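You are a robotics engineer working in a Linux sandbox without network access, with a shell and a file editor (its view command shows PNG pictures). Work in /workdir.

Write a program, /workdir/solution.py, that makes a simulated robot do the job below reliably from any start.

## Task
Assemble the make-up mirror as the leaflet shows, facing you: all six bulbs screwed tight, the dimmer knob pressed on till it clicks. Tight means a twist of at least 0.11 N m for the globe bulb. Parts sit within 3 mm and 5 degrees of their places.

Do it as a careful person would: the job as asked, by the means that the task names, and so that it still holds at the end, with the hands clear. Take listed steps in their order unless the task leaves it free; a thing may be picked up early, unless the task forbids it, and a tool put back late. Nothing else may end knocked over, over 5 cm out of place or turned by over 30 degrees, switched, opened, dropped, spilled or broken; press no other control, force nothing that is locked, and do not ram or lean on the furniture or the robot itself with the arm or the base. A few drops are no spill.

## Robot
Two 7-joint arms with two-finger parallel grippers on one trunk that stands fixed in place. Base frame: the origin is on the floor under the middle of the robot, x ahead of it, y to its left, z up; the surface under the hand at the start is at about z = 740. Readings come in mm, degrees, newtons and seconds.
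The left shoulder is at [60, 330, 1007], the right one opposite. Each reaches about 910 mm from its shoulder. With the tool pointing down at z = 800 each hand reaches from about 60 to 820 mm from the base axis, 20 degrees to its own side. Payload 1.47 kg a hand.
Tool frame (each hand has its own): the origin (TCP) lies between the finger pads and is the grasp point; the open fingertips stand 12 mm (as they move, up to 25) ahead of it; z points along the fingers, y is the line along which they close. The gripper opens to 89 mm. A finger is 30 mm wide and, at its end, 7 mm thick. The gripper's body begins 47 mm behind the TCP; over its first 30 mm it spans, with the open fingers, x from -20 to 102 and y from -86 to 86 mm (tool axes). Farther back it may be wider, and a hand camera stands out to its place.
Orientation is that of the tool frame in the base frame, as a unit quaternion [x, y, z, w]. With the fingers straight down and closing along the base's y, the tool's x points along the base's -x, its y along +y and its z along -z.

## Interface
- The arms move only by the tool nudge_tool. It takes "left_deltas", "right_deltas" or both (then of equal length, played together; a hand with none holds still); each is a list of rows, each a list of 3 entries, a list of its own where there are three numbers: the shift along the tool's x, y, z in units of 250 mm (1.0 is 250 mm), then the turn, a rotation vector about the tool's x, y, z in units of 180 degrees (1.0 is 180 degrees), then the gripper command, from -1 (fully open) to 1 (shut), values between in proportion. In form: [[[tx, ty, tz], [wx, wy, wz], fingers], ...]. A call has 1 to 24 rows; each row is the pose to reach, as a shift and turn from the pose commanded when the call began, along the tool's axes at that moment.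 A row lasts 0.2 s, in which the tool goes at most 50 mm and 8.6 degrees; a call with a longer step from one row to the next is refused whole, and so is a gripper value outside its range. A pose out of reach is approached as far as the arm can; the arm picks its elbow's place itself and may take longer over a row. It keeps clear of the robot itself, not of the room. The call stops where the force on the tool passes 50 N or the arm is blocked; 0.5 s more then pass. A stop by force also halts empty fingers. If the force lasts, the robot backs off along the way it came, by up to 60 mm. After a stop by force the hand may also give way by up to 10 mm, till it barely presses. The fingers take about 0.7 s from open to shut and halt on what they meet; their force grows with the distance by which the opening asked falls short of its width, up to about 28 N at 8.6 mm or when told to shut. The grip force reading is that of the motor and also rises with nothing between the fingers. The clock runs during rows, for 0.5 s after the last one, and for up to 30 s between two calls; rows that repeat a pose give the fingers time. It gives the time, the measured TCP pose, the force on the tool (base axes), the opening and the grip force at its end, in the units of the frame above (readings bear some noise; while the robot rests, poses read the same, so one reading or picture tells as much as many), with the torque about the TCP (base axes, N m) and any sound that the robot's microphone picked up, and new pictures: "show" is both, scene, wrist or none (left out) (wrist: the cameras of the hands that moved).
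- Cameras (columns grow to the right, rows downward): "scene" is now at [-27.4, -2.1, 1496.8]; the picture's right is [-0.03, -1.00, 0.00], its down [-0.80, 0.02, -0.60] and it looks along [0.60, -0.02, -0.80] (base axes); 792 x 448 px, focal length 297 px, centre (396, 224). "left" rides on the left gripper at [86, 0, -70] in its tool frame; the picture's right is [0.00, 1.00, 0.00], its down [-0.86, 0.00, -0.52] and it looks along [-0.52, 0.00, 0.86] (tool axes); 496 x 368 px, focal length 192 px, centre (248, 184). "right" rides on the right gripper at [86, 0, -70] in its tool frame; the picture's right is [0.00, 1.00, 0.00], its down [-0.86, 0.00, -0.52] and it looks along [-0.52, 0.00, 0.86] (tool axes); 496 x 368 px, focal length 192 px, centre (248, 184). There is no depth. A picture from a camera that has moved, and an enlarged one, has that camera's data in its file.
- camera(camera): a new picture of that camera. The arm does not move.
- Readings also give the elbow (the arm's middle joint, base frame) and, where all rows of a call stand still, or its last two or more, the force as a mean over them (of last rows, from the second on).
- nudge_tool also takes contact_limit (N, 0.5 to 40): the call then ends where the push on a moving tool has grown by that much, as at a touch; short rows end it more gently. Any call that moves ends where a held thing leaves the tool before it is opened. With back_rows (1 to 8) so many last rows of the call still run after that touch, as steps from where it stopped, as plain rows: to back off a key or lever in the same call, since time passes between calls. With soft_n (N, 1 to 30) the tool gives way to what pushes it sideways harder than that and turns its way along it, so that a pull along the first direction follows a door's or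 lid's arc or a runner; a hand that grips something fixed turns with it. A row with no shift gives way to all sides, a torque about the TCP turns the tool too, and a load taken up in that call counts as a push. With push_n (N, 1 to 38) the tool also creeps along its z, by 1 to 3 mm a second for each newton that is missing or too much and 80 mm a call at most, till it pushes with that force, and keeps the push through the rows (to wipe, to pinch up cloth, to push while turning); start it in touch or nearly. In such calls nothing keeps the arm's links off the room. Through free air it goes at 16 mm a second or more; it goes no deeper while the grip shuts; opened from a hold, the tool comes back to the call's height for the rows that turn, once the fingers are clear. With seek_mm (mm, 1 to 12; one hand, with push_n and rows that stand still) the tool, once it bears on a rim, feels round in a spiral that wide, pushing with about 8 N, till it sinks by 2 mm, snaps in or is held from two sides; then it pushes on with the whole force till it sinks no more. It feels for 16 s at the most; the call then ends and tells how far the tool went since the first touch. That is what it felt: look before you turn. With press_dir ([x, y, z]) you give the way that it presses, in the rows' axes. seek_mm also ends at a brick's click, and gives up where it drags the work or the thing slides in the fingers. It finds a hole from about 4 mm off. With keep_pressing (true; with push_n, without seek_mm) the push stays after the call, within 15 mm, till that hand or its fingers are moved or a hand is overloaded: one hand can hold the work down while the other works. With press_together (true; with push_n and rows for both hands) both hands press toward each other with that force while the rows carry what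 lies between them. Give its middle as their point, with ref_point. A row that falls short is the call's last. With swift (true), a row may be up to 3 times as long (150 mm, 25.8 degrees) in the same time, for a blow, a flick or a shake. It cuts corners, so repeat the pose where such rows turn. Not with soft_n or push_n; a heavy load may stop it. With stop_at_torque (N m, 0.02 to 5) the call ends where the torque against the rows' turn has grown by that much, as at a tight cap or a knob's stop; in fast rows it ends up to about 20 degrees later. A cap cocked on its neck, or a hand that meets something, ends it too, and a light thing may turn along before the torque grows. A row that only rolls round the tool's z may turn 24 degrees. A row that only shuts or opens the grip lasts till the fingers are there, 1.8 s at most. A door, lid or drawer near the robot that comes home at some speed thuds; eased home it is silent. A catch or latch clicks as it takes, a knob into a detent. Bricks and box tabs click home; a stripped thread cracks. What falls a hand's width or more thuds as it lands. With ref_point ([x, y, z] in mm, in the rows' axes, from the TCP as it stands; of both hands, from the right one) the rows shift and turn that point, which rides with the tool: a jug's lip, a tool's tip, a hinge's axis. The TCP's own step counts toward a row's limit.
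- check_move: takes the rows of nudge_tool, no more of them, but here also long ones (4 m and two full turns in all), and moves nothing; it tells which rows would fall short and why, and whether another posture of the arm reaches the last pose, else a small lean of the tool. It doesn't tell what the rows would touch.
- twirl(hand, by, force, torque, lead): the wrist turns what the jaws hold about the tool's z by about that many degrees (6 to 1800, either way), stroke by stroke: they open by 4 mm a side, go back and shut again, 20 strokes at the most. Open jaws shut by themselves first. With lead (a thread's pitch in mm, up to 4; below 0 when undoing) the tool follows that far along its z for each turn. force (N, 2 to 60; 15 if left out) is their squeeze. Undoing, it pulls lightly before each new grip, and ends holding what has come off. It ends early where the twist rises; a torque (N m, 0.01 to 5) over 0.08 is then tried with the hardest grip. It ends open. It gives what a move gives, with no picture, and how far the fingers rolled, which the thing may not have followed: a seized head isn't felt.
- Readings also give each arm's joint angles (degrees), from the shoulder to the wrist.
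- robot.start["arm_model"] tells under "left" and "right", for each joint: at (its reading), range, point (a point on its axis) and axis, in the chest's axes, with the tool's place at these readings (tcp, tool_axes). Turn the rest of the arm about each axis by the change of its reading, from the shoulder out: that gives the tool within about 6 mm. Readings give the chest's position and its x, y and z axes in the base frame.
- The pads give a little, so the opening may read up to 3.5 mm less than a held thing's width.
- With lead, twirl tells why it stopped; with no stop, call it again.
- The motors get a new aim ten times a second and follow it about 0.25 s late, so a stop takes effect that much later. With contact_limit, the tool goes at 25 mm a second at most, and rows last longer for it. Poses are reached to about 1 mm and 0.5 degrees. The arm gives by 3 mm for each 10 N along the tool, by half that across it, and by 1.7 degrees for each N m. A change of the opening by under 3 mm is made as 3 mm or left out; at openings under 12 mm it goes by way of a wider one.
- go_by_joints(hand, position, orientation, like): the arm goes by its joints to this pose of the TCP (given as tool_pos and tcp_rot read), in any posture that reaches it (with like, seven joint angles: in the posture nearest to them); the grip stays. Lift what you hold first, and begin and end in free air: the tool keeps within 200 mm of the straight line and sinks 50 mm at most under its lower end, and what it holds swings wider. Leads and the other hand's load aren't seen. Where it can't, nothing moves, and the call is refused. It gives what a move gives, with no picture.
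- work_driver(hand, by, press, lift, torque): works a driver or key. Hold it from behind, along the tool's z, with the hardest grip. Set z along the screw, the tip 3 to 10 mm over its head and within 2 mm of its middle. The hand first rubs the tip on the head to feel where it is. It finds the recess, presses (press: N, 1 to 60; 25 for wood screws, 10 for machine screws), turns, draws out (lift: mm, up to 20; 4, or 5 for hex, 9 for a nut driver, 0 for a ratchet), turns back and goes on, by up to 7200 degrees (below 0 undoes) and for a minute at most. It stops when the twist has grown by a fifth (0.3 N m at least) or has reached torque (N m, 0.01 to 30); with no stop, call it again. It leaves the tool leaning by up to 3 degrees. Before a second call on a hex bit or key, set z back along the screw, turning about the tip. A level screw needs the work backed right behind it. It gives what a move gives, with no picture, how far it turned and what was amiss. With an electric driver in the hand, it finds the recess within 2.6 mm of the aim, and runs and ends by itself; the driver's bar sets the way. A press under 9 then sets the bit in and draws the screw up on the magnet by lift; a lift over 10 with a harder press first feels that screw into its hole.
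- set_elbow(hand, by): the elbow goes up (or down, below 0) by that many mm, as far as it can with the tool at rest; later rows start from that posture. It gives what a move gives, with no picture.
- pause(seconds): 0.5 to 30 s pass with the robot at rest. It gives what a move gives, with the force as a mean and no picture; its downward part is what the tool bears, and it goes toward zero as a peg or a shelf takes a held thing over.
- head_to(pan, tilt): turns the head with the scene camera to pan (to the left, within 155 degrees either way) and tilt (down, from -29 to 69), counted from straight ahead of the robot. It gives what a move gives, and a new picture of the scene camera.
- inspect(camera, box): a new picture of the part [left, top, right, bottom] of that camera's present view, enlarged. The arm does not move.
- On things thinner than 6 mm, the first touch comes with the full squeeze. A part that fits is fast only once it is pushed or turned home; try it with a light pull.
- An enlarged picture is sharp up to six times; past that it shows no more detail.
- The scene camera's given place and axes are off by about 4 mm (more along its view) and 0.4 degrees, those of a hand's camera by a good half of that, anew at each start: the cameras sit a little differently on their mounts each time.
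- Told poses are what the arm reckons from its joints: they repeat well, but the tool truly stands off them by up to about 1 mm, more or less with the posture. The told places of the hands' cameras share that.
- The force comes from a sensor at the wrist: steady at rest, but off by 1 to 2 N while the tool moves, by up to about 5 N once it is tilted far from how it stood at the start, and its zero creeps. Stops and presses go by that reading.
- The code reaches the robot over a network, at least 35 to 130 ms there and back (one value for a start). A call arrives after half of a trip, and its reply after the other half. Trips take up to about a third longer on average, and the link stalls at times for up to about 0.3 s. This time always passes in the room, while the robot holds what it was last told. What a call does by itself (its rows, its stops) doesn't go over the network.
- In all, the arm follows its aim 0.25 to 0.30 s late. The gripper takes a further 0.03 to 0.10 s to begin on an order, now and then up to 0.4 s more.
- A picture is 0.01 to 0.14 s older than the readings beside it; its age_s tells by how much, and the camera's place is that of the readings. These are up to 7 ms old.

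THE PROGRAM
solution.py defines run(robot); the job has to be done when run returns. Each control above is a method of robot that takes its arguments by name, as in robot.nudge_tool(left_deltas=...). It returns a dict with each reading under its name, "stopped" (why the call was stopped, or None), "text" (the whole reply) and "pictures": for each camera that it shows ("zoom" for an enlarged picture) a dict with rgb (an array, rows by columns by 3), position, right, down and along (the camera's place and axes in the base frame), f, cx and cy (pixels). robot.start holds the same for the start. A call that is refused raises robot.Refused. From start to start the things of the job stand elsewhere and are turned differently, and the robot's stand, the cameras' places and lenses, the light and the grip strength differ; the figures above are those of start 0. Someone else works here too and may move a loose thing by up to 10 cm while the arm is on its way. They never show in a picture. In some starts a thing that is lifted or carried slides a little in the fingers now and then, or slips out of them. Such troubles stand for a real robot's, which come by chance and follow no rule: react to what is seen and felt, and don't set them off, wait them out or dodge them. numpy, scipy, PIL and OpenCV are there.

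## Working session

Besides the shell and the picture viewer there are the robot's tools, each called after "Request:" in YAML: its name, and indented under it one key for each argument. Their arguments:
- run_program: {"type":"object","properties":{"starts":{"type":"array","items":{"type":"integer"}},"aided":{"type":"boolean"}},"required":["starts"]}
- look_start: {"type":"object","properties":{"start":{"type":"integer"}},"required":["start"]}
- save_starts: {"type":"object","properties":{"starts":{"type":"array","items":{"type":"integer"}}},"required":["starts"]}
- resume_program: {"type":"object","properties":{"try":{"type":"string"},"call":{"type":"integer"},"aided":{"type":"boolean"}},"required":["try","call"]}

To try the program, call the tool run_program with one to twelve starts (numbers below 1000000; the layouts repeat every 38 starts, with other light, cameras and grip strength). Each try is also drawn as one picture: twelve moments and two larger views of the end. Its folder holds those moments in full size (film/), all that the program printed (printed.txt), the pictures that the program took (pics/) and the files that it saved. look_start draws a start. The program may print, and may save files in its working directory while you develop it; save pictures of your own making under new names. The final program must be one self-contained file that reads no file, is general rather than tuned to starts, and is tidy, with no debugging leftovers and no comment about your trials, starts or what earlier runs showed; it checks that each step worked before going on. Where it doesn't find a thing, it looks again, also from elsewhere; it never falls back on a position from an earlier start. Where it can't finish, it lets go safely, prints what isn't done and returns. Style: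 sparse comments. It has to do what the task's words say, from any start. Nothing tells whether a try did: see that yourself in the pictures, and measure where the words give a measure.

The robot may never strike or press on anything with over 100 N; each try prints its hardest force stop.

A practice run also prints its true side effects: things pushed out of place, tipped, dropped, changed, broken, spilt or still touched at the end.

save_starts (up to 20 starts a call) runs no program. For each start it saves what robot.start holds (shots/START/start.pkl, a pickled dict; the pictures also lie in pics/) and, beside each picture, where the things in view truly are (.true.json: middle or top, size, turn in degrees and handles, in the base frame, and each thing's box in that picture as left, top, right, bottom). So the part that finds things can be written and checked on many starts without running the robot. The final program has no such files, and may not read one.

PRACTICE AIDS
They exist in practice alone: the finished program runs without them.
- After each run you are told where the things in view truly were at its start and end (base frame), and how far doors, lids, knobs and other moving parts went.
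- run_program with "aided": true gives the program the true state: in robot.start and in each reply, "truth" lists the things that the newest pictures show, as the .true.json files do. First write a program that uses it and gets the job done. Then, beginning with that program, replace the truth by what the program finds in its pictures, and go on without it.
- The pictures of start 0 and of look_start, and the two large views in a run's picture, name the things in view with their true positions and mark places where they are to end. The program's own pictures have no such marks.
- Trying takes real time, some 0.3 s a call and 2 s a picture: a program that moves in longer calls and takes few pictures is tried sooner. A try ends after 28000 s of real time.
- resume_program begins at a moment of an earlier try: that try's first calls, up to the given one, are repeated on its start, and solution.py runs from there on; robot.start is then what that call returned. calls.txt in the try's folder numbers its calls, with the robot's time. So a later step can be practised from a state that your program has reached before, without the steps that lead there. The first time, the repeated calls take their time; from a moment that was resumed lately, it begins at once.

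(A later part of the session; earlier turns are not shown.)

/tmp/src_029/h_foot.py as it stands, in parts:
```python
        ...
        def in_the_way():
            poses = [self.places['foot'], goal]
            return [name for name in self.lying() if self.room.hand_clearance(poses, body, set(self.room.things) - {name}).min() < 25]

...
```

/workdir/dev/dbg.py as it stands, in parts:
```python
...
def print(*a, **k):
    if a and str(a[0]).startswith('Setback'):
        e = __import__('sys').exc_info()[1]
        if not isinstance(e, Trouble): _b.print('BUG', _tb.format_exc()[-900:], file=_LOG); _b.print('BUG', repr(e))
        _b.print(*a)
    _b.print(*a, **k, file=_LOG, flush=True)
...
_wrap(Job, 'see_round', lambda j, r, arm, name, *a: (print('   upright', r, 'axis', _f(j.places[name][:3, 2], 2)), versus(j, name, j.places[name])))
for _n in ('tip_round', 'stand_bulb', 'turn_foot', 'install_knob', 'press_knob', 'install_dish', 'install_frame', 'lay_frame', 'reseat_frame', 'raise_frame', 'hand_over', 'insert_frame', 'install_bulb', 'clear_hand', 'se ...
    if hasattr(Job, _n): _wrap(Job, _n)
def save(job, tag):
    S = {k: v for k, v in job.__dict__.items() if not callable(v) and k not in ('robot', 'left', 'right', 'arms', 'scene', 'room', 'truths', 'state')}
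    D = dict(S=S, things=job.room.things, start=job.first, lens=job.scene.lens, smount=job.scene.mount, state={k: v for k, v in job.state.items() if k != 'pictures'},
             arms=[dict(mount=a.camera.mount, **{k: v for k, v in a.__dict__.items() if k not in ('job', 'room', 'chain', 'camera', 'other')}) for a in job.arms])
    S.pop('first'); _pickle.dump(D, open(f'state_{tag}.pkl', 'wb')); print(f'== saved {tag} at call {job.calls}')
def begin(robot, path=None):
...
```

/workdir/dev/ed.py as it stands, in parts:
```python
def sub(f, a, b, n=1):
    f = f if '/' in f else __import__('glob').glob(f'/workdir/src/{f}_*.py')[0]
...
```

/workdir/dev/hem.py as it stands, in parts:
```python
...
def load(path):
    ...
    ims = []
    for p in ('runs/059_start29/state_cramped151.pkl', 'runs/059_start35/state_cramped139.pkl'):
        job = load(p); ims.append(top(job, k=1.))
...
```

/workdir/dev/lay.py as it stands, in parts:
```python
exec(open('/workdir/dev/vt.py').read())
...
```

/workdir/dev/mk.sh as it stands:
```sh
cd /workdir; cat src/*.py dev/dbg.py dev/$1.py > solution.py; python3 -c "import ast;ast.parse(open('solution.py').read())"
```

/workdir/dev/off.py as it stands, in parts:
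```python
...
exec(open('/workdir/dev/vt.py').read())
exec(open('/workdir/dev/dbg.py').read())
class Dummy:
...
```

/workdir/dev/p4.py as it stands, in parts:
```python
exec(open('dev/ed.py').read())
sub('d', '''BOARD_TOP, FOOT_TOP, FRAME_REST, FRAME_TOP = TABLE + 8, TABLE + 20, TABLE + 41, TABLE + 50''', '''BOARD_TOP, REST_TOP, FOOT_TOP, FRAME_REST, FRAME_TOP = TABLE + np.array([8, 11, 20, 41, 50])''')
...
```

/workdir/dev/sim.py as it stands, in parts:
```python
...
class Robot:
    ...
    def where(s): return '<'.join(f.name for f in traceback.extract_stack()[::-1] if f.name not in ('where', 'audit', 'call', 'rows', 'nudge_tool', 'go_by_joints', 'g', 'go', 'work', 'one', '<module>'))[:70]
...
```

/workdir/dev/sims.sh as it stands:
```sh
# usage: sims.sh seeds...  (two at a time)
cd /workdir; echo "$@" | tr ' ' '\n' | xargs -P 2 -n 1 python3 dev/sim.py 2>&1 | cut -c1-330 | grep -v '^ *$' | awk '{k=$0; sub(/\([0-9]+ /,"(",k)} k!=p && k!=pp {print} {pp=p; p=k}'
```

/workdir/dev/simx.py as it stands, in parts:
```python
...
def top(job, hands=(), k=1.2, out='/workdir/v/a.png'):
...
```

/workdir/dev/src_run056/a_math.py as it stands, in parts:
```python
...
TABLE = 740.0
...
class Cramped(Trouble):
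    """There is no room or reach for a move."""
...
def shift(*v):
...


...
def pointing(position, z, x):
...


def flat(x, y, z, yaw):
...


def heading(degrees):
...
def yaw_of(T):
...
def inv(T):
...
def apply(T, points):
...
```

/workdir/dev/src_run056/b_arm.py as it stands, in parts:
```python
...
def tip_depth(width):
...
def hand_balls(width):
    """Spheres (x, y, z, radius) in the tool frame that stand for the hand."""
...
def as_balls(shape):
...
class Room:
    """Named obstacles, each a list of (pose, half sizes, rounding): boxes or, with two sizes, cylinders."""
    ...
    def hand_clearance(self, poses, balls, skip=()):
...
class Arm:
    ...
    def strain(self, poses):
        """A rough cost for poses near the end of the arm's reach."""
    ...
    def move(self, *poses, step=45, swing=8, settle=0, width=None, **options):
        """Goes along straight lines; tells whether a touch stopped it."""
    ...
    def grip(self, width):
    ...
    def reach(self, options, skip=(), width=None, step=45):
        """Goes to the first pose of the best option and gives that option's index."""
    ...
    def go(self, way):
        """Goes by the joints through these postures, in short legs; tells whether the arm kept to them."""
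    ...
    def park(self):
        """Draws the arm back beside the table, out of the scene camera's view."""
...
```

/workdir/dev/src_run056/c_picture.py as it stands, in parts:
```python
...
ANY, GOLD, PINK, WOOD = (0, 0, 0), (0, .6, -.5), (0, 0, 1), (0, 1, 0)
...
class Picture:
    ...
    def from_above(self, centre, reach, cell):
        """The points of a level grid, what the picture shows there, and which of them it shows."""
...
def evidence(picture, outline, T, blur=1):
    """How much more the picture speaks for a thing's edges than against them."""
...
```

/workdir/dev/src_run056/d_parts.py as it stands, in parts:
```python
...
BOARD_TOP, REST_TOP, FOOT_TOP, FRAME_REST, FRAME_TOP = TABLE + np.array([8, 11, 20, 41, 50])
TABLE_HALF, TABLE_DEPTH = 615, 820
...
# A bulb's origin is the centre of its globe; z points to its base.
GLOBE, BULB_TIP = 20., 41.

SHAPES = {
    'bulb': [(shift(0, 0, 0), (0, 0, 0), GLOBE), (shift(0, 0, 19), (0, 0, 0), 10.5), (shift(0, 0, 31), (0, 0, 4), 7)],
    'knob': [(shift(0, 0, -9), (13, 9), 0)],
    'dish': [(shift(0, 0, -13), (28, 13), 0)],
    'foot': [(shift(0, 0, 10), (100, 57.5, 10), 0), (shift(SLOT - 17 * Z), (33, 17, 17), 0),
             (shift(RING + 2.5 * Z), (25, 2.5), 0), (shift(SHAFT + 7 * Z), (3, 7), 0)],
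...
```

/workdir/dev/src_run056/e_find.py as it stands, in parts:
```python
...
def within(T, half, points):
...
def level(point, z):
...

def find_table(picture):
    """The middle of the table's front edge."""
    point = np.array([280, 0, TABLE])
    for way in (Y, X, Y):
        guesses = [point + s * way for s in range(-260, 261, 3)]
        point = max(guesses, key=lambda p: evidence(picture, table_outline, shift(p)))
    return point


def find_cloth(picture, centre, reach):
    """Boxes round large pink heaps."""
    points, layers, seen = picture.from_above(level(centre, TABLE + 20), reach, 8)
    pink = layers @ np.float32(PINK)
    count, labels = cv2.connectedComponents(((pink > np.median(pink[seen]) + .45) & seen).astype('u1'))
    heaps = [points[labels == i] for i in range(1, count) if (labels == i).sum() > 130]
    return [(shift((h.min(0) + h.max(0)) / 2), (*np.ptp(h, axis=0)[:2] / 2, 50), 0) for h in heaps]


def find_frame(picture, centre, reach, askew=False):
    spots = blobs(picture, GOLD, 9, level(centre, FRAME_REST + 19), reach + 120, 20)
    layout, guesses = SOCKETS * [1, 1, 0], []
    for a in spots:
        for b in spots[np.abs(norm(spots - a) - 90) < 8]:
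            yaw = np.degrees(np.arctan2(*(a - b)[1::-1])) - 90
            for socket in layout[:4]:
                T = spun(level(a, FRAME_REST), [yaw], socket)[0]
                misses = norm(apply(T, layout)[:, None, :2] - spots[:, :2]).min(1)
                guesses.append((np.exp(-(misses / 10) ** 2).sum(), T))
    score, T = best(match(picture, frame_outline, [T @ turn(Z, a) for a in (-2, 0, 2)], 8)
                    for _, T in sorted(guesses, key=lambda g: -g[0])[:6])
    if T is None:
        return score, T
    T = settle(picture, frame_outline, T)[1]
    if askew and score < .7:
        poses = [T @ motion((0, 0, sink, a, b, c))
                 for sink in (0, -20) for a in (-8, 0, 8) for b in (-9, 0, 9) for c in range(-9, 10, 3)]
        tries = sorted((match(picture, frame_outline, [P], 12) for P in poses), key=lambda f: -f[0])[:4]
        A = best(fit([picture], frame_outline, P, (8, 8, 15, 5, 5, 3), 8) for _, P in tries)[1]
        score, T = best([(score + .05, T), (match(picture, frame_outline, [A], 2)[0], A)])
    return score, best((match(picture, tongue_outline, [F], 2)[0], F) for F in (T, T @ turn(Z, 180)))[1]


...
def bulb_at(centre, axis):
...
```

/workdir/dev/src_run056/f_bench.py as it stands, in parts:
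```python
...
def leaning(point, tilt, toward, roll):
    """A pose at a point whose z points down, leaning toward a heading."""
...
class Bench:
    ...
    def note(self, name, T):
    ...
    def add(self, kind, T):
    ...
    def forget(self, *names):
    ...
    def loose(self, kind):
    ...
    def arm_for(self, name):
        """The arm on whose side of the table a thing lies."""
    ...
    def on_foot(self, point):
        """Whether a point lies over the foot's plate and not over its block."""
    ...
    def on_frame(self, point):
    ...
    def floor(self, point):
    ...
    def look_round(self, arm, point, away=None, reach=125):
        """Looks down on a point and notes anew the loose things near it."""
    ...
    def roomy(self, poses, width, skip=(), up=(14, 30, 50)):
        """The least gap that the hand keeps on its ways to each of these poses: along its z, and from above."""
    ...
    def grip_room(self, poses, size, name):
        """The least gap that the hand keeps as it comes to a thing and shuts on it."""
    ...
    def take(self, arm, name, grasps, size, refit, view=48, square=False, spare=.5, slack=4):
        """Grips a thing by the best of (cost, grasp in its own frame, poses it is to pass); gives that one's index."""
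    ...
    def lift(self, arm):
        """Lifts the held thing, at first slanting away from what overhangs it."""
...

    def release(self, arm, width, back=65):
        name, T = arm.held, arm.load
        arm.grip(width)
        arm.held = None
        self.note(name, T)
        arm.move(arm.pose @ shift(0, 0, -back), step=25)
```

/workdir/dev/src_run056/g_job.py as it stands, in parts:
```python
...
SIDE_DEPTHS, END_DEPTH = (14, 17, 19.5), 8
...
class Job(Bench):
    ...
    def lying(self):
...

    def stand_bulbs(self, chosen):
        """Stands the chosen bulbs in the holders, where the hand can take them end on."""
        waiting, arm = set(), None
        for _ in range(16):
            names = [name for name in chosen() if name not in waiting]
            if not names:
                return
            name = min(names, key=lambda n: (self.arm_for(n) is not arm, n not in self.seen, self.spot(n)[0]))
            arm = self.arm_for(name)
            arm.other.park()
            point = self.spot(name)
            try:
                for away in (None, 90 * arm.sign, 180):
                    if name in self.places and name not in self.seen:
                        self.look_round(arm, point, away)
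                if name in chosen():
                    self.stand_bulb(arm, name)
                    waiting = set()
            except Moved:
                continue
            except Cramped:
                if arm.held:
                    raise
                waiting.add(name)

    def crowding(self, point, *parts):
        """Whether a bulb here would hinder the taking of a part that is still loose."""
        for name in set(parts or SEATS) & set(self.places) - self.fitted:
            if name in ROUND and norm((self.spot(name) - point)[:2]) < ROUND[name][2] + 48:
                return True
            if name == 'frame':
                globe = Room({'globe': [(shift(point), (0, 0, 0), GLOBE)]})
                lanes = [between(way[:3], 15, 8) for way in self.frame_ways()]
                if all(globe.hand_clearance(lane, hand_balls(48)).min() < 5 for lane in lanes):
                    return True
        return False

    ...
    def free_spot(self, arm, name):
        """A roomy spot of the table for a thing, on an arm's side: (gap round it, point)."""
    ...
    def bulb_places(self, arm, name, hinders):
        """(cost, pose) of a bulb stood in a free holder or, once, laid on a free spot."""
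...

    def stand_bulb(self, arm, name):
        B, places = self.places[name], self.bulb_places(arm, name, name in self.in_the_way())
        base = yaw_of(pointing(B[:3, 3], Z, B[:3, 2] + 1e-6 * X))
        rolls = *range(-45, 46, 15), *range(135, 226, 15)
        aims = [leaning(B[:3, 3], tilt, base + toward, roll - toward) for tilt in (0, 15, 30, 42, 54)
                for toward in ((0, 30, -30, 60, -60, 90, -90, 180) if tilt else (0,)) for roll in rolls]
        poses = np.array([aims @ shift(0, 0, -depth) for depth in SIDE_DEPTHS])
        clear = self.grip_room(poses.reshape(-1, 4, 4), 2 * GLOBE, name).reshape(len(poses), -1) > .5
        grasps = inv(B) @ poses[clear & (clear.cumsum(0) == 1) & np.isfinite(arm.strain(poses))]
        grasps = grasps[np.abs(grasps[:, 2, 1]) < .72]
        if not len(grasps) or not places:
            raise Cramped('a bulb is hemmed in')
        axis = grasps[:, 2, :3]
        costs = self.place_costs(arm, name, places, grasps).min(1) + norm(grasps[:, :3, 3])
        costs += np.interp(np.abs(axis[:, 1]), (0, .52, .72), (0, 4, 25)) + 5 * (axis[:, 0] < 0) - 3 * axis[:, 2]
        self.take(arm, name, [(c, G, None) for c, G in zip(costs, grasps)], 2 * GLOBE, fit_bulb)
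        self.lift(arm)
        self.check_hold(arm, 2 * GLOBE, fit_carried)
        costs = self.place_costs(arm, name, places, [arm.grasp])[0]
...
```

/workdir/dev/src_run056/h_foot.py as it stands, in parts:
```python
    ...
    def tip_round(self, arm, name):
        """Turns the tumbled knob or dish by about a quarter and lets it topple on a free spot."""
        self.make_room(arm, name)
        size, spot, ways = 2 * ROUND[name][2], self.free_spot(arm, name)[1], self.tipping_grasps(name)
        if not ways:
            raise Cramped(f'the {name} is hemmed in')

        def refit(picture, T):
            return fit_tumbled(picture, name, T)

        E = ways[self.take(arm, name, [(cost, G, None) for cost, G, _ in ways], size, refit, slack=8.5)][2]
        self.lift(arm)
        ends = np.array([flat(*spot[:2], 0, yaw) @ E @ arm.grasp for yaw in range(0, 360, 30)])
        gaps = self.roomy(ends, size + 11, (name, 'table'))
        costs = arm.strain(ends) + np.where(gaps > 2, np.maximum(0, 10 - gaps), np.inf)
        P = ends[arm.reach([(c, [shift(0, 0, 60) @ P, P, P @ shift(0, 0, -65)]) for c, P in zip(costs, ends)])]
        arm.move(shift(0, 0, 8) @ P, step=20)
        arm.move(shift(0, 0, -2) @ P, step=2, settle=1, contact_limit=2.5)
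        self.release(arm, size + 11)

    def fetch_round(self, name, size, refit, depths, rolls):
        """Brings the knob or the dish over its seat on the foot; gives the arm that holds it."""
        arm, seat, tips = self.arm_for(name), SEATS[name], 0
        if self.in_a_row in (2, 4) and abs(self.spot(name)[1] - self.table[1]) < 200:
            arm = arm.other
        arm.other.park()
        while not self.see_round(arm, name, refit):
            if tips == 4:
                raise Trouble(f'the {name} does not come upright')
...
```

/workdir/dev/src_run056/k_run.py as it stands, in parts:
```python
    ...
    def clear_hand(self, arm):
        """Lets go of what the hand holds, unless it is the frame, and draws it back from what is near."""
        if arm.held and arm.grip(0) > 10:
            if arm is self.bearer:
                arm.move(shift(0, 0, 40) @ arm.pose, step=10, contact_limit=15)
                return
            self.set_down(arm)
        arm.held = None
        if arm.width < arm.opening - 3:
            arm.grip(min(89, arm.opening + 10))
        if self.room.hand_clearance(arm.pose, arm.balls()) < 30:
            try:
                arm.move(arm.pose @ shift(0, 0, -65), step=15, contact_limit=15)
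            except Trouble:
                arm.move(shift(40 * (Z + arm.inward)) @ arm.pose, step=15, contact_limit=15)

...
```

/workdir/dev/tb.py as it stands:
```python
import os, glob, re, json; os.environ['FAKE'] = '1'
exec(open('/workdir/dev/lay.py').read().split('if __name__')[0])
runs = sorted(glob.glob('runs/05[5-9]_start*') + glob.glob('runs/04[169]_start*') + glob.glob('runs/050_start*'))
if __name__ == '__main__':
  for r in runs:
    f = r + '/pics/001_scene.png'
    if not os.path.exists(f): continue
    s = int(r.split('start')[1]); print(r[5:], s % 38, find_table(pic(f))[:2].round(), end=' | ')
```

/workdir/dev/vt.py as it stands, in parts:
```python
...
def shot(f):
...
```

View /workdir/v/a.png

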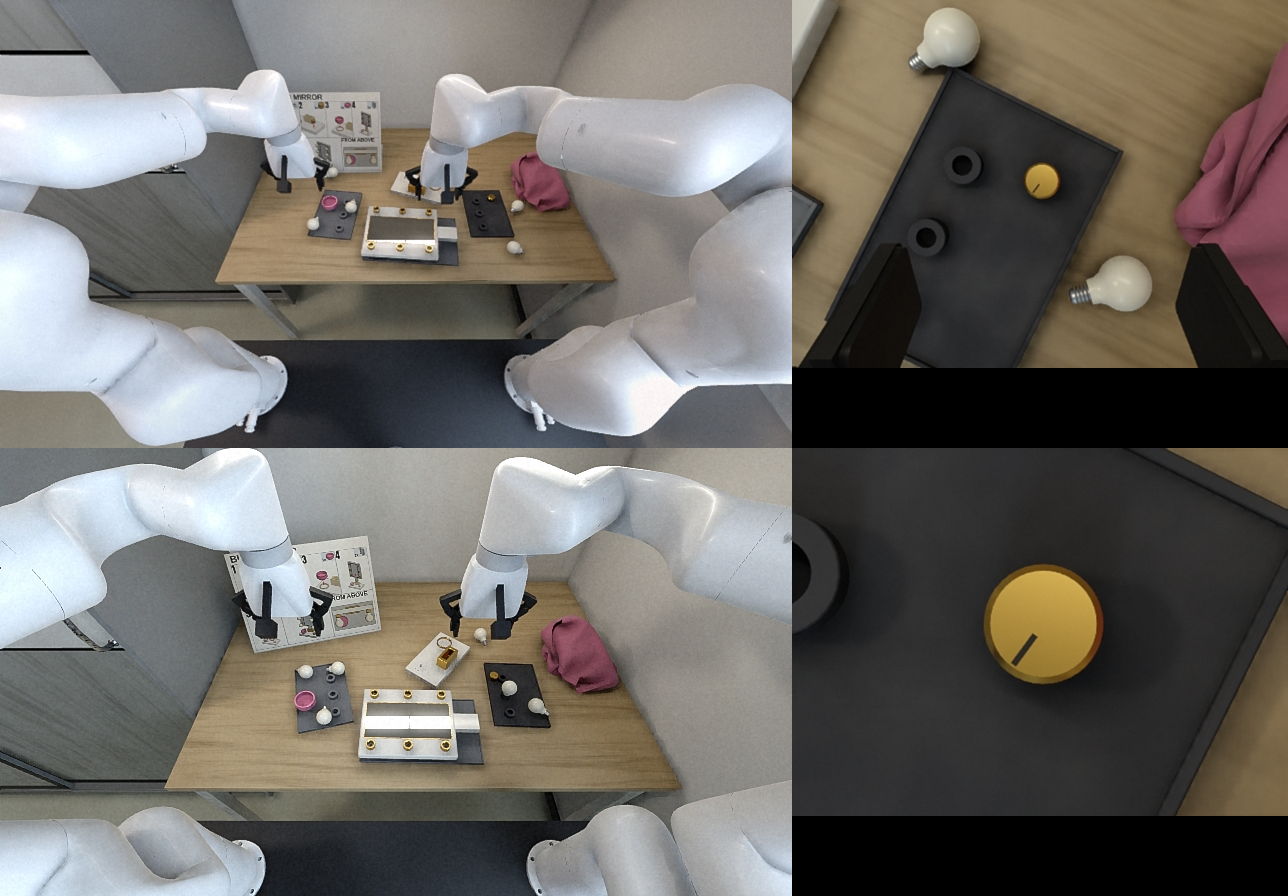

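```bash
cd /workdir; cat > dev/tb2.py <<'EOF'
exec(open('/workdir/dev/tb.py').read().split("if __name__ == '__main__':\n  for")[0])
def find_table2(picture):
    """The middle of the table's front edge."""
    points, layers, seen = picture.from_above(np.array([400, 0, TABLE]), 800, 8)
    red = layers @ np.float32(WOOD)
    wood, grey = np.percentile(red[seen & within(shift(450, 0, 0), (60, 450), points)], (80, 10))
    votes = seen * (np.clip((red - grey) / (wood - grey), .5, 1) - .75)
    guesses = [np.array([x, y, TABLE]) for x in range(100, 460, 8) for y in range(-240, 241, 8)]
    xs, ys = points[:, 0, 0], points[0, :, 1]
    point = max(guesses, key=lambda p: votes[(xs > p[0]) & (xs < 520)][:, np.abs(ys - p[1]) < TABLE_HALF].sum())
    rough = point
    for way in (X, Y):
        point = max((point + s * way for s in range(-24, 25, 3)), key=lambda p: evidence(picture, table_outline, shift(p)))
    return rough, point
R = {}
for r in runs:
    f = r + '/pics/001_scene.png'
    if not os.path.exists(f): continue
    s = int(r.split('start')[1]); a, b = find_table2(pic(f)); R.setdefault(s % 38, []).append(f'{a[0]:.0f},{a[1]:.0f}>{b[0]:.0f},{b[1]:.0f}')
for k in sorted(R): print(k, *R[k])
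EOF
time python3 dev/tb2.py
```

```text
0 276,40>273,49 284,24>278,36
1 284,-120>281,-120 276,-112>273,-106 276,-104>273,-104
2 236,32>236,32 236,32>230,38 236,32>233,29
3 220,-120>217,-120 236,-120>245,-108
4 332,32>326,35 324,32>318,32 332,24>323,27
5 228,40>225,40 228,40>228,40
6 452,32>428,41 452,80>437,83 188,80>173,86 188,80>173,86
7 276,32>273,35 284,32>281,35 276,40>273,43 284,24>278,27
8 228,80>222,86
9 276,-128>273,-125 276,-112>273,-112 284,-120>278,-114
10 188,24>176,27 188,32>176,41
11 372,-120>360,-123 372,-104>369,-107 372,-104>369,-107
12 372,-136>372,-133 372,-120>366,-114
13 276,-64>273,-61 260,-64>254,-61 260,-64>254,-61 276,-64>270,-64
14 276,-72>273,-69 284,-80>275,-77 292,-72>301,-54
15 284,32>275,38
16 284,-120>278,-114 284,-112>278,-109
17 188,-64>185,-58 196,-80>184,-71
18 284,40>272,43 284,40>281,40
19 236,32>230,35 236,32>224,35
20 268,-120>265,-114 276,-112>270,-109 292,-104>286,-107 284,-120>272,-114
21 324,-112>318,-115 324,-120>321,-120 332,-112>326,-109
22 332,-64>323,-61 316,-64>310,-61 316,-64>310,-58 332,-64>329,-61
23 236,40>230,37 228,32>222,35 228,32>222,35
24 332,-64>326,-61 324,-64>318,-58
25 324,24>318,24 332,40>326,37
26 276,-72>273,-72 284,-64>281,-64 284,-64>278,-64 284,-72>281,-69
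27 292,-72>301,-81
28 332,-64>335,-58
29 284,-72>278,-72 284,-72>278,-72
30 276,32>273,38
31 228,-24>228,-18
32 332,24>326,27
33 236,-72>230,-69
34 212,-64>206,-64
35 340,-64>334,-58 340,-64>334,-58
36 332,32>326,38
37 452,88>428,94
real	0m20.050s
user	0m19.452s
sys	0m0.572s
```

```bash
cd /workdir; cat > dev/mc.py <<'EOF'
exec(open('/workdir/dev/hem.py').read().split("if __name__ == '__main__':\n    ims")[0])
def side_grasps(self, arm, name):
    B = self.places[name]
    base = yaw_of(pointing(B[:3, 3], Z, B[:3, 2] + 1e-6 * X))
    rolls = *range(-45, 46, 15), *range(135, 226, 15)
    aims = [leaning(B[:3, 3], tilt, base + toward, roll - toward) for tilt in (0, 15, 30, 42, 54)
            for toward in ((0, 30, -30, 60, -60, 90, -90, 180) if tilt else (0,)) for roll in rolls]
    poses = np.array([aims @ shift(0, 0, -depth) for depth in SIDE_DEPTHS])
    clear = self.grip_room(poses.reshape(-1, 4, 4), 2 * GLOBE, name).reshape(len(poses), -1) > .5
    grasps = inv(B) @ poses[clear & (clear.cumsum(0) == 1) & np.isfinite(arm.strain(poses))]
    return grasps[np.abs(grasps[:, 2, 1]) < .72], grasps
def base_grasps(self, arm, name, size=20):
    B = self.places[name]; point = apply(B, 34 * Z)
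    base = yaw_of(pointing(B[:3, 3], Z, B[:3, 2] + 1e-6 * X))
    aims = [leaning(point, tilt, base + toward, roll - toward) for tilt in (0, 15, 30, 45)
            for toward in ((0, 45, -45, 90, -90, 135, -135, 180) if tilt else (0,)) for roll in (0, 180, 20, -20, 160, 200)]
    poses = np.array([aims @ shift(x, 0, past - tip_depth(size)) for past in (8, 4, 2) for x in (0, 6, -6, 11, -11)])
    clear = self.grip_room(poses.reshape(-1, 4, 4), size, name).reshape(len(poses), -1) > .5
    return inv(B) @ poses[clear & (clear.cumsum(0) == 1) & np.isfinite(arm.strain(poses))]
def samples(job, n, rng):
    body = as_balls(SHAPES['bulb']); out = []
    while len(out) < n:
        p = job.table + (rng.uniform(40, 450), rng.uniform(-420, 420), 0); p[2] = job.floor(p) + 20.3
        if job.on_frame(p) or job.on_foot(p) or job.floor(p) == REST_TOP: continue
        tilt = rng.choice([69, 69, 69, 69, 75, 88, 100, 120]); a = heading(rng.uniform(0, 360)) * np.sin(np.radians(tilt)) - Z * np.cos(np.radians(tilt))
        T = bulb_at(p, a)
        if job.room.hand_clearance([T], body).min() < -1: continue
        if job.room.hand_clearance([T], body, ('table', *job.loose('board'), 'cloth')).min() > 6: continue
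        out.append(T)
    return out
if __name__ == '__main__':
    job = load('runs/059_start29/state_cramped151.pkl'); rng = np.random.default_rng(0)
    t = time.time(); print([len(g) for g in (*side_grasps(job, job.left, 'bulb 19'), base_grasps(job, job.left, 'bulb 19'), base_grasps(job, job.left, 'bulb 19', 14))], time.time() - t)
    job.forget('bulb 19'); res = []; bad = []
    for T in samples(job, 120, rng):
        job.note('bulb 19', T); arm = job.arm_for('bulb 19'); a, b = side_grasps(job, arm, 'bulb 19')
        k = 0 if len(a) else 1 if len(b) else 2 if len(base_grasps(job, arm, 'bulb 19')) else 3 if len(base_grasps(job, arm, 'bulb 19', 14)) else 4
        res.append(k); job.forget('bulb 19')
        if k > 2: bad.append((k, T))
    print(np.bincount(res))
    for i, (k, T) in enumerate(bad): job.note(f'bulb {k}{i:02d}', T)
    pickle.dump(bad, open('dev/bad.pkl', 'wb'))
    top(job, k=1.1)
EOF
time python3 dev/mc.py
```

```text
[0, 0, 93, 85] 2.045332908630371
[110   3   4   0   3]
real	1m11.768s
user	1m11.491s
sys	0m0.264s
```

View /workdir/v/a.png

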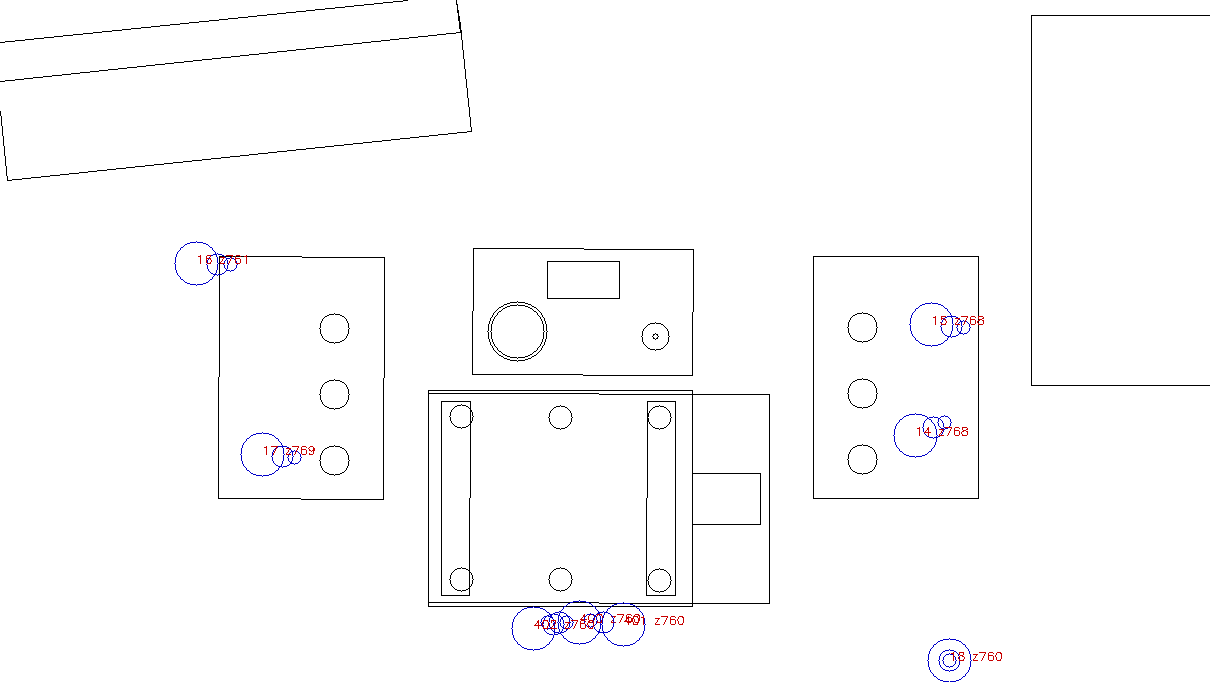

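```bash
cd /workdir; python3 - <<'EOF'
exec(open('dev/ed.py').read())
span('e', 'def find_table(picture):', 'def find_cloth', '''def find_table(picture):
    """The middle of the table's front edge, where the wood begins."""
    points, layers, seen = picture.from_above(np.array([300, 0, TABLE]), 450, 6)
    red = layers @ np.float32(WOOD)
    wood, grey = np.percentile(red[seen & (points[..., 0] > 380)], (80, 10))
    rows = (seen * np.clip((red - grey) / (wood - grey) - .5, 0, .5)).mean(1)
    front = max(range(40, 105), key=lambda i: rows[i:i + 7].sum() - rows[i - 7:i].sum())
    point = np.array([points[front, 0, 0], 0, TABLE])
    for way, span in ((Y, 261), (X, 18), (Y, 18)):
        guesses = [point + s * way for s in range(-span, span + 1, 3)]
        point = max(guesses, key=lambda p: evidence(picture, table_outline, shift(p)))
    return point


''')
EOF
cat dev/ed.py; sed -n 24,46p src/e_find.py; cat > dev/tb3.py <<'EOF'
exec(open('/workdir/dev/tb.py').read().split("if __name__ == '__main__':\n  for")[0])
R = {}
for r in runs:
    f = r + '/pics/001_scene.png'
    if not os.path.exists(f): continue
    s = int(r.split('start')[1]); b = find_table(pic(f)); R.setdefault(s % 38, []).append(f'{b[0]:.0f},{b[1]:.0f}')
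for k in sorted(R): print(k, *R[k], end=' | ')
EOF
python3 dev/tb3.py
```

```text
def sub(f, a, b, n=1):
    f = f if '/' in f else __import__('glob').glob(f'/workdir/src/{f}_*.py')[0]
    s = open(f).read(); assert s.count(a) >= 1, (f, a[:60]); assert n != 1 or s.count(a) == 1, (f, a[:60], s.count(a)); open(f, 'w').write(s.replace(a, b))
def span(f, a, b, new):
    f = f if '/' in f else __import__('glob').glob(f'/workdir/src/{f}_*.py')[0]
    s = open(f).read(); assert s.count(a) == 1, (a, s.count(a)); i = s.index(a); j = s.index(b, i) if b else len(s); open(f, 'w').write(s[:i] + new + s[j:])


def find_table(picture):
    """The middle of the table's front edge, where the wood begins."""
    points, layers, seen = picture.from_above(np.array([300, 0, TABLE]), 450, 6)
    red = layers @ np.float32(WOOD)
    wood, grey = np.percentile(red[seen & (points[..., 0] > 380)], (80, 10))
    rows = (seen * np.clip((red - grey) / (wood - grey) - .5, 0, .5)).mean(1)
    front = max(range(40, 105), key=lambda i: rows[i:i + 7].sum() - rows[i - 7:i].sum())
    point = np.array([points[front, 0, 0], 0, TABLE])
    for way, span in ((Y, 261), (X, 18), (Y, 18)):
        guesses = [point + s * way for s in range(-span, span + 1, 3)]
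        point = max(guesses, key=lambda p: evidence(picture, table_outline, shift(p)))
    return point


def find_cloth(picture, centre, reach):
    """Boxes round large pink heaps."""
    points, layers, seen = picture.from_above(level(centre, TABLE + 20), reach, 8)
    pink = layers @ np.float32(PINK)
    count, labels = cv2.connectedComponents(((pink > np.median(pink[seen]) + .45) & seen).astype('u1'))
    heaps = [points[labels == i] for i in range(1, count) if (labels == i).sum() > 130]
    return [(shift((h.min(0) + h.max(0)) / 2), (*np.ptp(h, axis=0)[:2] / 2, 50), 0) for h in heaps]
0 276,48 276,36 | 1 282,-120 273,-105 273,-105 | 2 237,33 231,36 234,30 | 3 216,-120 246,-108 | 4 327,36 318,30 321,27 | 5 228,42 228,42 | 6 171,84 183,87 171,84 171,84 | 7 273,36 279,33 273,42 279,27 | 8 222,87 | 9 273,-126 273,-114 279,-114 | 10 177,27 174,42 | 11 360,-123 369,-105 369,-105 | 12 375,-135 366,-114 | 13 273,-60 255,-60 255,-60 270,-63 | 14 273,-69 276,-78 300,-54 | 15 273,39 | 16 279,-114 279,-108 | 17 186,-57 186,-72 | 18 273,42 282,39 | 19 231,33 225,36 | 20 267,-114 270,-108 285,-105 273,-114 | 21 318,-114 321,-120 327,-108 | 22 324,-60 309,-60 309,-60 327,-60 | 23 231,39 222,36 222,36 | 24 324,-60 321,-57 | 25 318,24 327,39 | 26 273,-72 279,-63 279,-63 282,-69 | 27 303,-81 | 28 333,-60 | 29 279,-72 279,-72 | 30 273,36 | 31 225,-18 | 32 324,27 | 33 228,-69 | 34 207,-63 | 35 333,-60 333,-60 | 36 327,39 | 37 228,93 | 
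```

```bash
cd /workdir; python3 - <<'EOF'
exec(open('dev/ed.py').read())
span('e', 'def find_cloth(picture, centre, reach):', 'def find_frame', '''def find_cloth(picture, centre, reach):
    """Rows of boxes that cover large pink heaps."""
    points, layers, seen = picture.from_above(level(centre, TABLE + 10), reach, 8)
    pink = layers @ np.float32(PINK)
    count, labels = cv2.connectedComponents(((pink > np.median(pink[seen]) + .45) & seen).astype('u1'))
    heaps = [points[labels == i] for i in range(1, count) if (labels == i).sum() > 130]
    rows = [h[h[:, 0] // 24 == k] for h in heaps for k in np.unique(h[:, 0] // 24)]
    return [(shift((r.min(0) + r.max(0)) / 2), (*np.ptp(r, axis=0)[:2] / 2 + 4, 60), 0) for r in rows]


''')
sub('d', 'GLOBE, BULB_TIP = 20., 41.', 'GLOBE, BULB_TIP, BASE_WIDTH = 20., 41., 14.')
span('g', '    def stand_bulbs(self, chosen):', '    def crowding', '''    def urgent(self):
        """The bulbs that can't be left where they are for later."""
        if 'frame' in self.fitted:
            return self.lying() if self.lying() == self.loose('bulb') else []
        return self.in_the_way()

    def stand_bulbs(self, chosen):
        """Stands the chosen bulbs in the holders, where the hand can take them end on."""
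        waiting, stuck, arm = set(), set(), None
        for _ in range(20):
            act, tried, names = self.stand_bulb, waiting, set(chosen()) - waiting
            if not names:
                act, tried, names = self.shift_bulb, stuck, set(chosen()) & set(self.urgent()) - stuck
            if not names:
                return
            name = min(names, key=lambda n: (self.arm_for(n) is not arm, n not in self.seen, self.spot(n)[0]))
            arm = self.arm_for(name)
            arm.other.park()
            point = self.spot(name)
            try:
                for away in (None, 90 * arm.sign, 180):
                    if name in self.places and name not in self.seen:
                        self.look_round(arm, point, away)
                if name in chosen():
                    act(arm, name)
                    stuck |= {name} if tried is stuck else set()
                    waiting = set()
            except Moved:
                continue
            except Cramped:
                if arm.held:
                    raise
                tried.add(name)

''')
span('g', '    def stand_bulb(self, arm, name):', "        if not len(grasps) or not places:", '''    def bulb_grasps(self, arm, name, size):
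        """The grasps across a bulb's globe or base for which there is room, each as deep as it can be."""
        B, along, offsets = self.places[name], 0, [shift(0, 0, -depth) for depth in SIDE_DEPTHS]
        if size == BASE_WIDTH:
            along, offsets = 35, [shift(x, 0, past - tip_depth(size)) for past in (7, 3) for x in (0, 9, -9)]
        base = yaw_of(pointing(B[:3, 3], Z, B[:3, 2] + 1e-6 * X))
        rolls = *range(-45, 46, 15), *range(135, 226, 15)
        aims = [leaning(apply(B, along * Z), tilt, base + toward, roll - toward) for tilt in (0, 15, 30, 42, 54)
                for toward in ((0, 30, -30, 60, -60, 90, -90, 180) if tilt else (0,)) for roll in rolls]
        poses = np.array([aims @ offset for offset in offsets])
        clear = np.isfinite(arm.strain(poses))
        if size == BASE_WIDTH:
            clear &= np.abs(poses[..., :3, 1] @ B[:3, 2]) < .3
            clear[clear] = Room({'glass': SHAPES['bulb'][:2]}).hand_clearance(inv(B) @ poses[clear], hand_balls(size)) > 0
        clear[clear] = self.grip_room(poses[clear], size, name) > .5
        return inv(B) @ poses[clear & (clear.cumsum(0) == 1)]

    def shift_bulb(self, arm, name):
        """Takes a hemmed-in bulb by its globe or else by its base, and lays it on a free spot."""
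        spot = self.free_spot(arm, name)[1] + (GLOBE + 1) * Z
        for size in (2 * GLOBE, BASE_WIDTH):
            grasps = self.bulb_grasps(arm, name, size)
            if len(grasps):
                break
        costs = 10 * np.abs(grasps[:, 2, 1]) + 3 * (self.places[name] @ grasps)[:, 2, 2]
        self.take(arm, name, [(c, G, None) for c, G in zip(costs, grasps)], size, fit_bulb, slack=7)
        self.lift(arm)
        rests = np.array([leaning(spot, tilt, toward, roll) for tilt in (69, 90, 110, 130)
                          for toward in range(0, 360, 45) for roll in range(0, 360, 30)])
        hands = rests @ arm.grasp
        rests = rests[(hands[:, 2, 2] < -.5) & (self.room.hand_clearance(hands, hand_balls(size + 11)) > 1)]
        self.lay_down(arm, rests, size + 11, 8 * rests[:, 2, 2])
        self.seen.discard(name)

    def stand_bulb(self, arm, name):
        places = self.bulb_places(arm, name, name in self.in_the_way())
        grasps = self.bulb_grasps(arm, name, 2 * GLOBE)
        grasps = grasps[np.abs(grasps[:, 2, 1]) < .72]
''')
sub('g', '''        for size in (2 * GLOBE, BASE_WIDTH):
            grasps = self.bulb_grasps(arm, name, size)
            if len(grasps):
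                break
''', '''        for size in (2 * GLOBE, BASE_WIDTH):
            grasps = self.bulb_grasps(arm, name, size)
            if len(grasps):
                break
        else:
            raise Cramped('a bulb is hemmed in')
''')
sub('g', '''            clear[clear] = Room({'glass': SHAPES['bulb'][:2]}).hand_clearance(inv(B) @ poses[clear], hand_balls(size)) > 0
''', '''            glass = Room({'glass': SHAPES['bulb'][:2]})
            clear[clear] = glass.hand_clearance(inv(B) @ poses[clear], hand_balls(size)) > 0
''')
span('h', '        ends = np.array([flat(*spot[:2], 0, yaw) @ E @ arm.grasp for yaw', '    def fetch_round', '''        self.lay_down(arm, np.array([flat(*spot[:2], 0, yaw) @ E for yaw in range(0, 360, 30)]), size + 11)

''')
sub('f', '''    def release(self, arm, width, back=65):''', '''    def lay_down(self, arm, rests, width, costs=0):
        """Sets the held thing on the table in one of these poses."""
        ends = rests @ arm.grasp
        gaps = self.roomy(ends, width, (arm.held, 'table'))
        costs = costs + arm.strain(ends) + np.where(gaps > 2, np.maximum(0, 10 - gaps), np.inf)
        P = ends[arm.reach([(c, [shift(0, 0, 60) @ P, P, P @ shift(0, 0, -65)]) for c, P in zip(costs, ends)])]
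        arm.move(shift(0, 0, 8) @ P, step=20)
        arm.move(shift(0, 0, -2) @ P, step=2, settle=1, contact_limit=2.5)
        self.release(arm, width)

    def release(self, arm, width, back=65):''')
sub('k', 'arm.grip(0) > 10', 'arm.grip(0) > 7')
sub('/workdir/dev/dbg.py', "'tip_round', 'stand_bulb',", "'tip_round', 'shift_bulb', 'stand_bulb',")
EOF
sed -n 68,95p src/h_foot.py; grep -n "def fit_bulb" -A8 src/e_find.py; awk 'length>120' src/*.py
cat > dev/h2.py <<'EOF'
exec(open('/workdir/dev/hem.py').read().split("if __name__ == '__main__':\n    ims")[0])
src = open('/workdir/src/e_find.py').read(); i = src.index('def find_cloth'); exec(src[i:src.index('def find_frame')].replace('find_cloth', 'cloth2'))
from PIL import Image
ims = []
for r, p in (('059_start29', 'state_cramped151.pkl'), ('059_start35', 'state_cramped139.pkl')):
    job = load(f'runs/{r}/{p}')
    s = shot(f'runs/{r}/pics/001_scene.png'); P = Picture.__mro__[1](s, Cam())
    if '35' in r: job.table = job.table + (150, 0, 0); job.room.things.pop('walls'); job.room.things['cloth'] = cloth2(P, job.table + (330, 0, 0), 700)
    ims.append(top(job, k=.8)); t = time.time()
    try: job.stand_bulbs(lambda: job.lying() + job.in_the_way('frame'))
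    except BaseException as e: traceback.print_exc()
    print(W.log, job.robot.notes, job.lying(), time.time() - t)
Image.fromarray(np.vstack(ims)).save('v/a.png')
EOF
STOP= python3 dev/h2.py
```

```text
        self.hover(arm, point, 230)
        share, T = follow_foot(arm.camera.look(point, 140), self.places['foot'])
        if share < .5:
            raise Trouble('the foot is not where it was')
        self.note('foot', T)
        return T

    def turn_foot(self):
        self.stand = self.foot_goal(self.lying())
        self.stand_bulbs(lambda: self.in_the_way('foot'))
        goal = self.stand = self.foot_goal()
        for _ in range(5):
            A = self.places['foot']
            if abs(wrap(yaw_of(A) + 90)) < 2 and norm(A[:3, 3] - goal[:3, 3]) < 12:
                self.fitted.add('foot')
                return
            arm, path = self.take_foot(goal)
            arm.move(shift(0, 0, path[0][2, 3] - TABLE) @ arm.pose, step=6, settle=1)
            arm.move(*[T @ arm.grasp for T in path[1:-1]], step=15, swing=6, settle=1)
            arm.move(shift(0, 0, 8) @ path[-1] @ arm.grasp, step=20)
            arm.move(path[-1] @ arm.grasp, step=2, settle=1)
            self.release(arm, arm.opening + 14)
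            self.note('foot', path[-1])
            self.look_at_foot(arm)
        raise Trouble('the foot does not face the robot')

    # -- 2 and 3: the knob and the dish

182:def fit_bulb(picture, T):
183-    return fit([picture], bulb_outline, T, (2, 2, 2, 6, 6, 0), 2.5)
184-
185-
186-def leans(T, step, n):
187-    return [T @ motion((0, 0, 0, a * step, b * step, 0)) for a in range(-n, n + 1) for b in range(-n, n + 1)]
188-
189-
190-def find_base(picture, centre, floor):
['lB', '|', 'lB', 'lay', 'lB', '|', 'rB', '|', 'rB', '|', 'rB', '|', 'lB', 'lay'] [] ['bulb 19'] 18.9768705368042
['lB', '|', 'lB', '|', 'rB', '|', 'rB', '|', 'rB', '|'] [] ['bulb 20'] 14.722856283187866
```

```bash
cd /workdir; cat > dev/e30.py <<'EOF'
def run(robot):
    go(begin(robot), lambda j: 'frame' in j.fitted or j.in_a_row > 3)
EOF
python3 dev/unused.py | head -8; sh dev/sims.sh 3 104; sh dev/mk.sh e30
```

```text
unused top run
unused local tongue_outline {'eye'}
unused local holder_outline {'eye'}
unused local table_outline {'eye'}
unused local leaflet_outline {'eye'}
longest lines [120, 120, 120, 119, 119, 119, 119, 119, 119, 119, 119, 119, 119, 119, 119, 118, 118, 118, 118, 118] 0 0
104 [323.  86.] foot [665.  66.] t=1039 cpu=53 lF34 rK lD rB| rB| rB| lB| lB lay lB| lB| lB k4:135 lB k2:300 lB k0:300 rB k5:135 rB k3:300 rB k1:300 lean lean OK
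3 [ 221. -115.] foot [ 556. -145.] t=1056 cpu=66 rF34 rK lD lB| lB| rB| rB| rB| lB lay lB| lB k4:135 lB k2:300 lB k0:300 rB k5:135 rB k3:300 rB k1:300 lean lean OK
```

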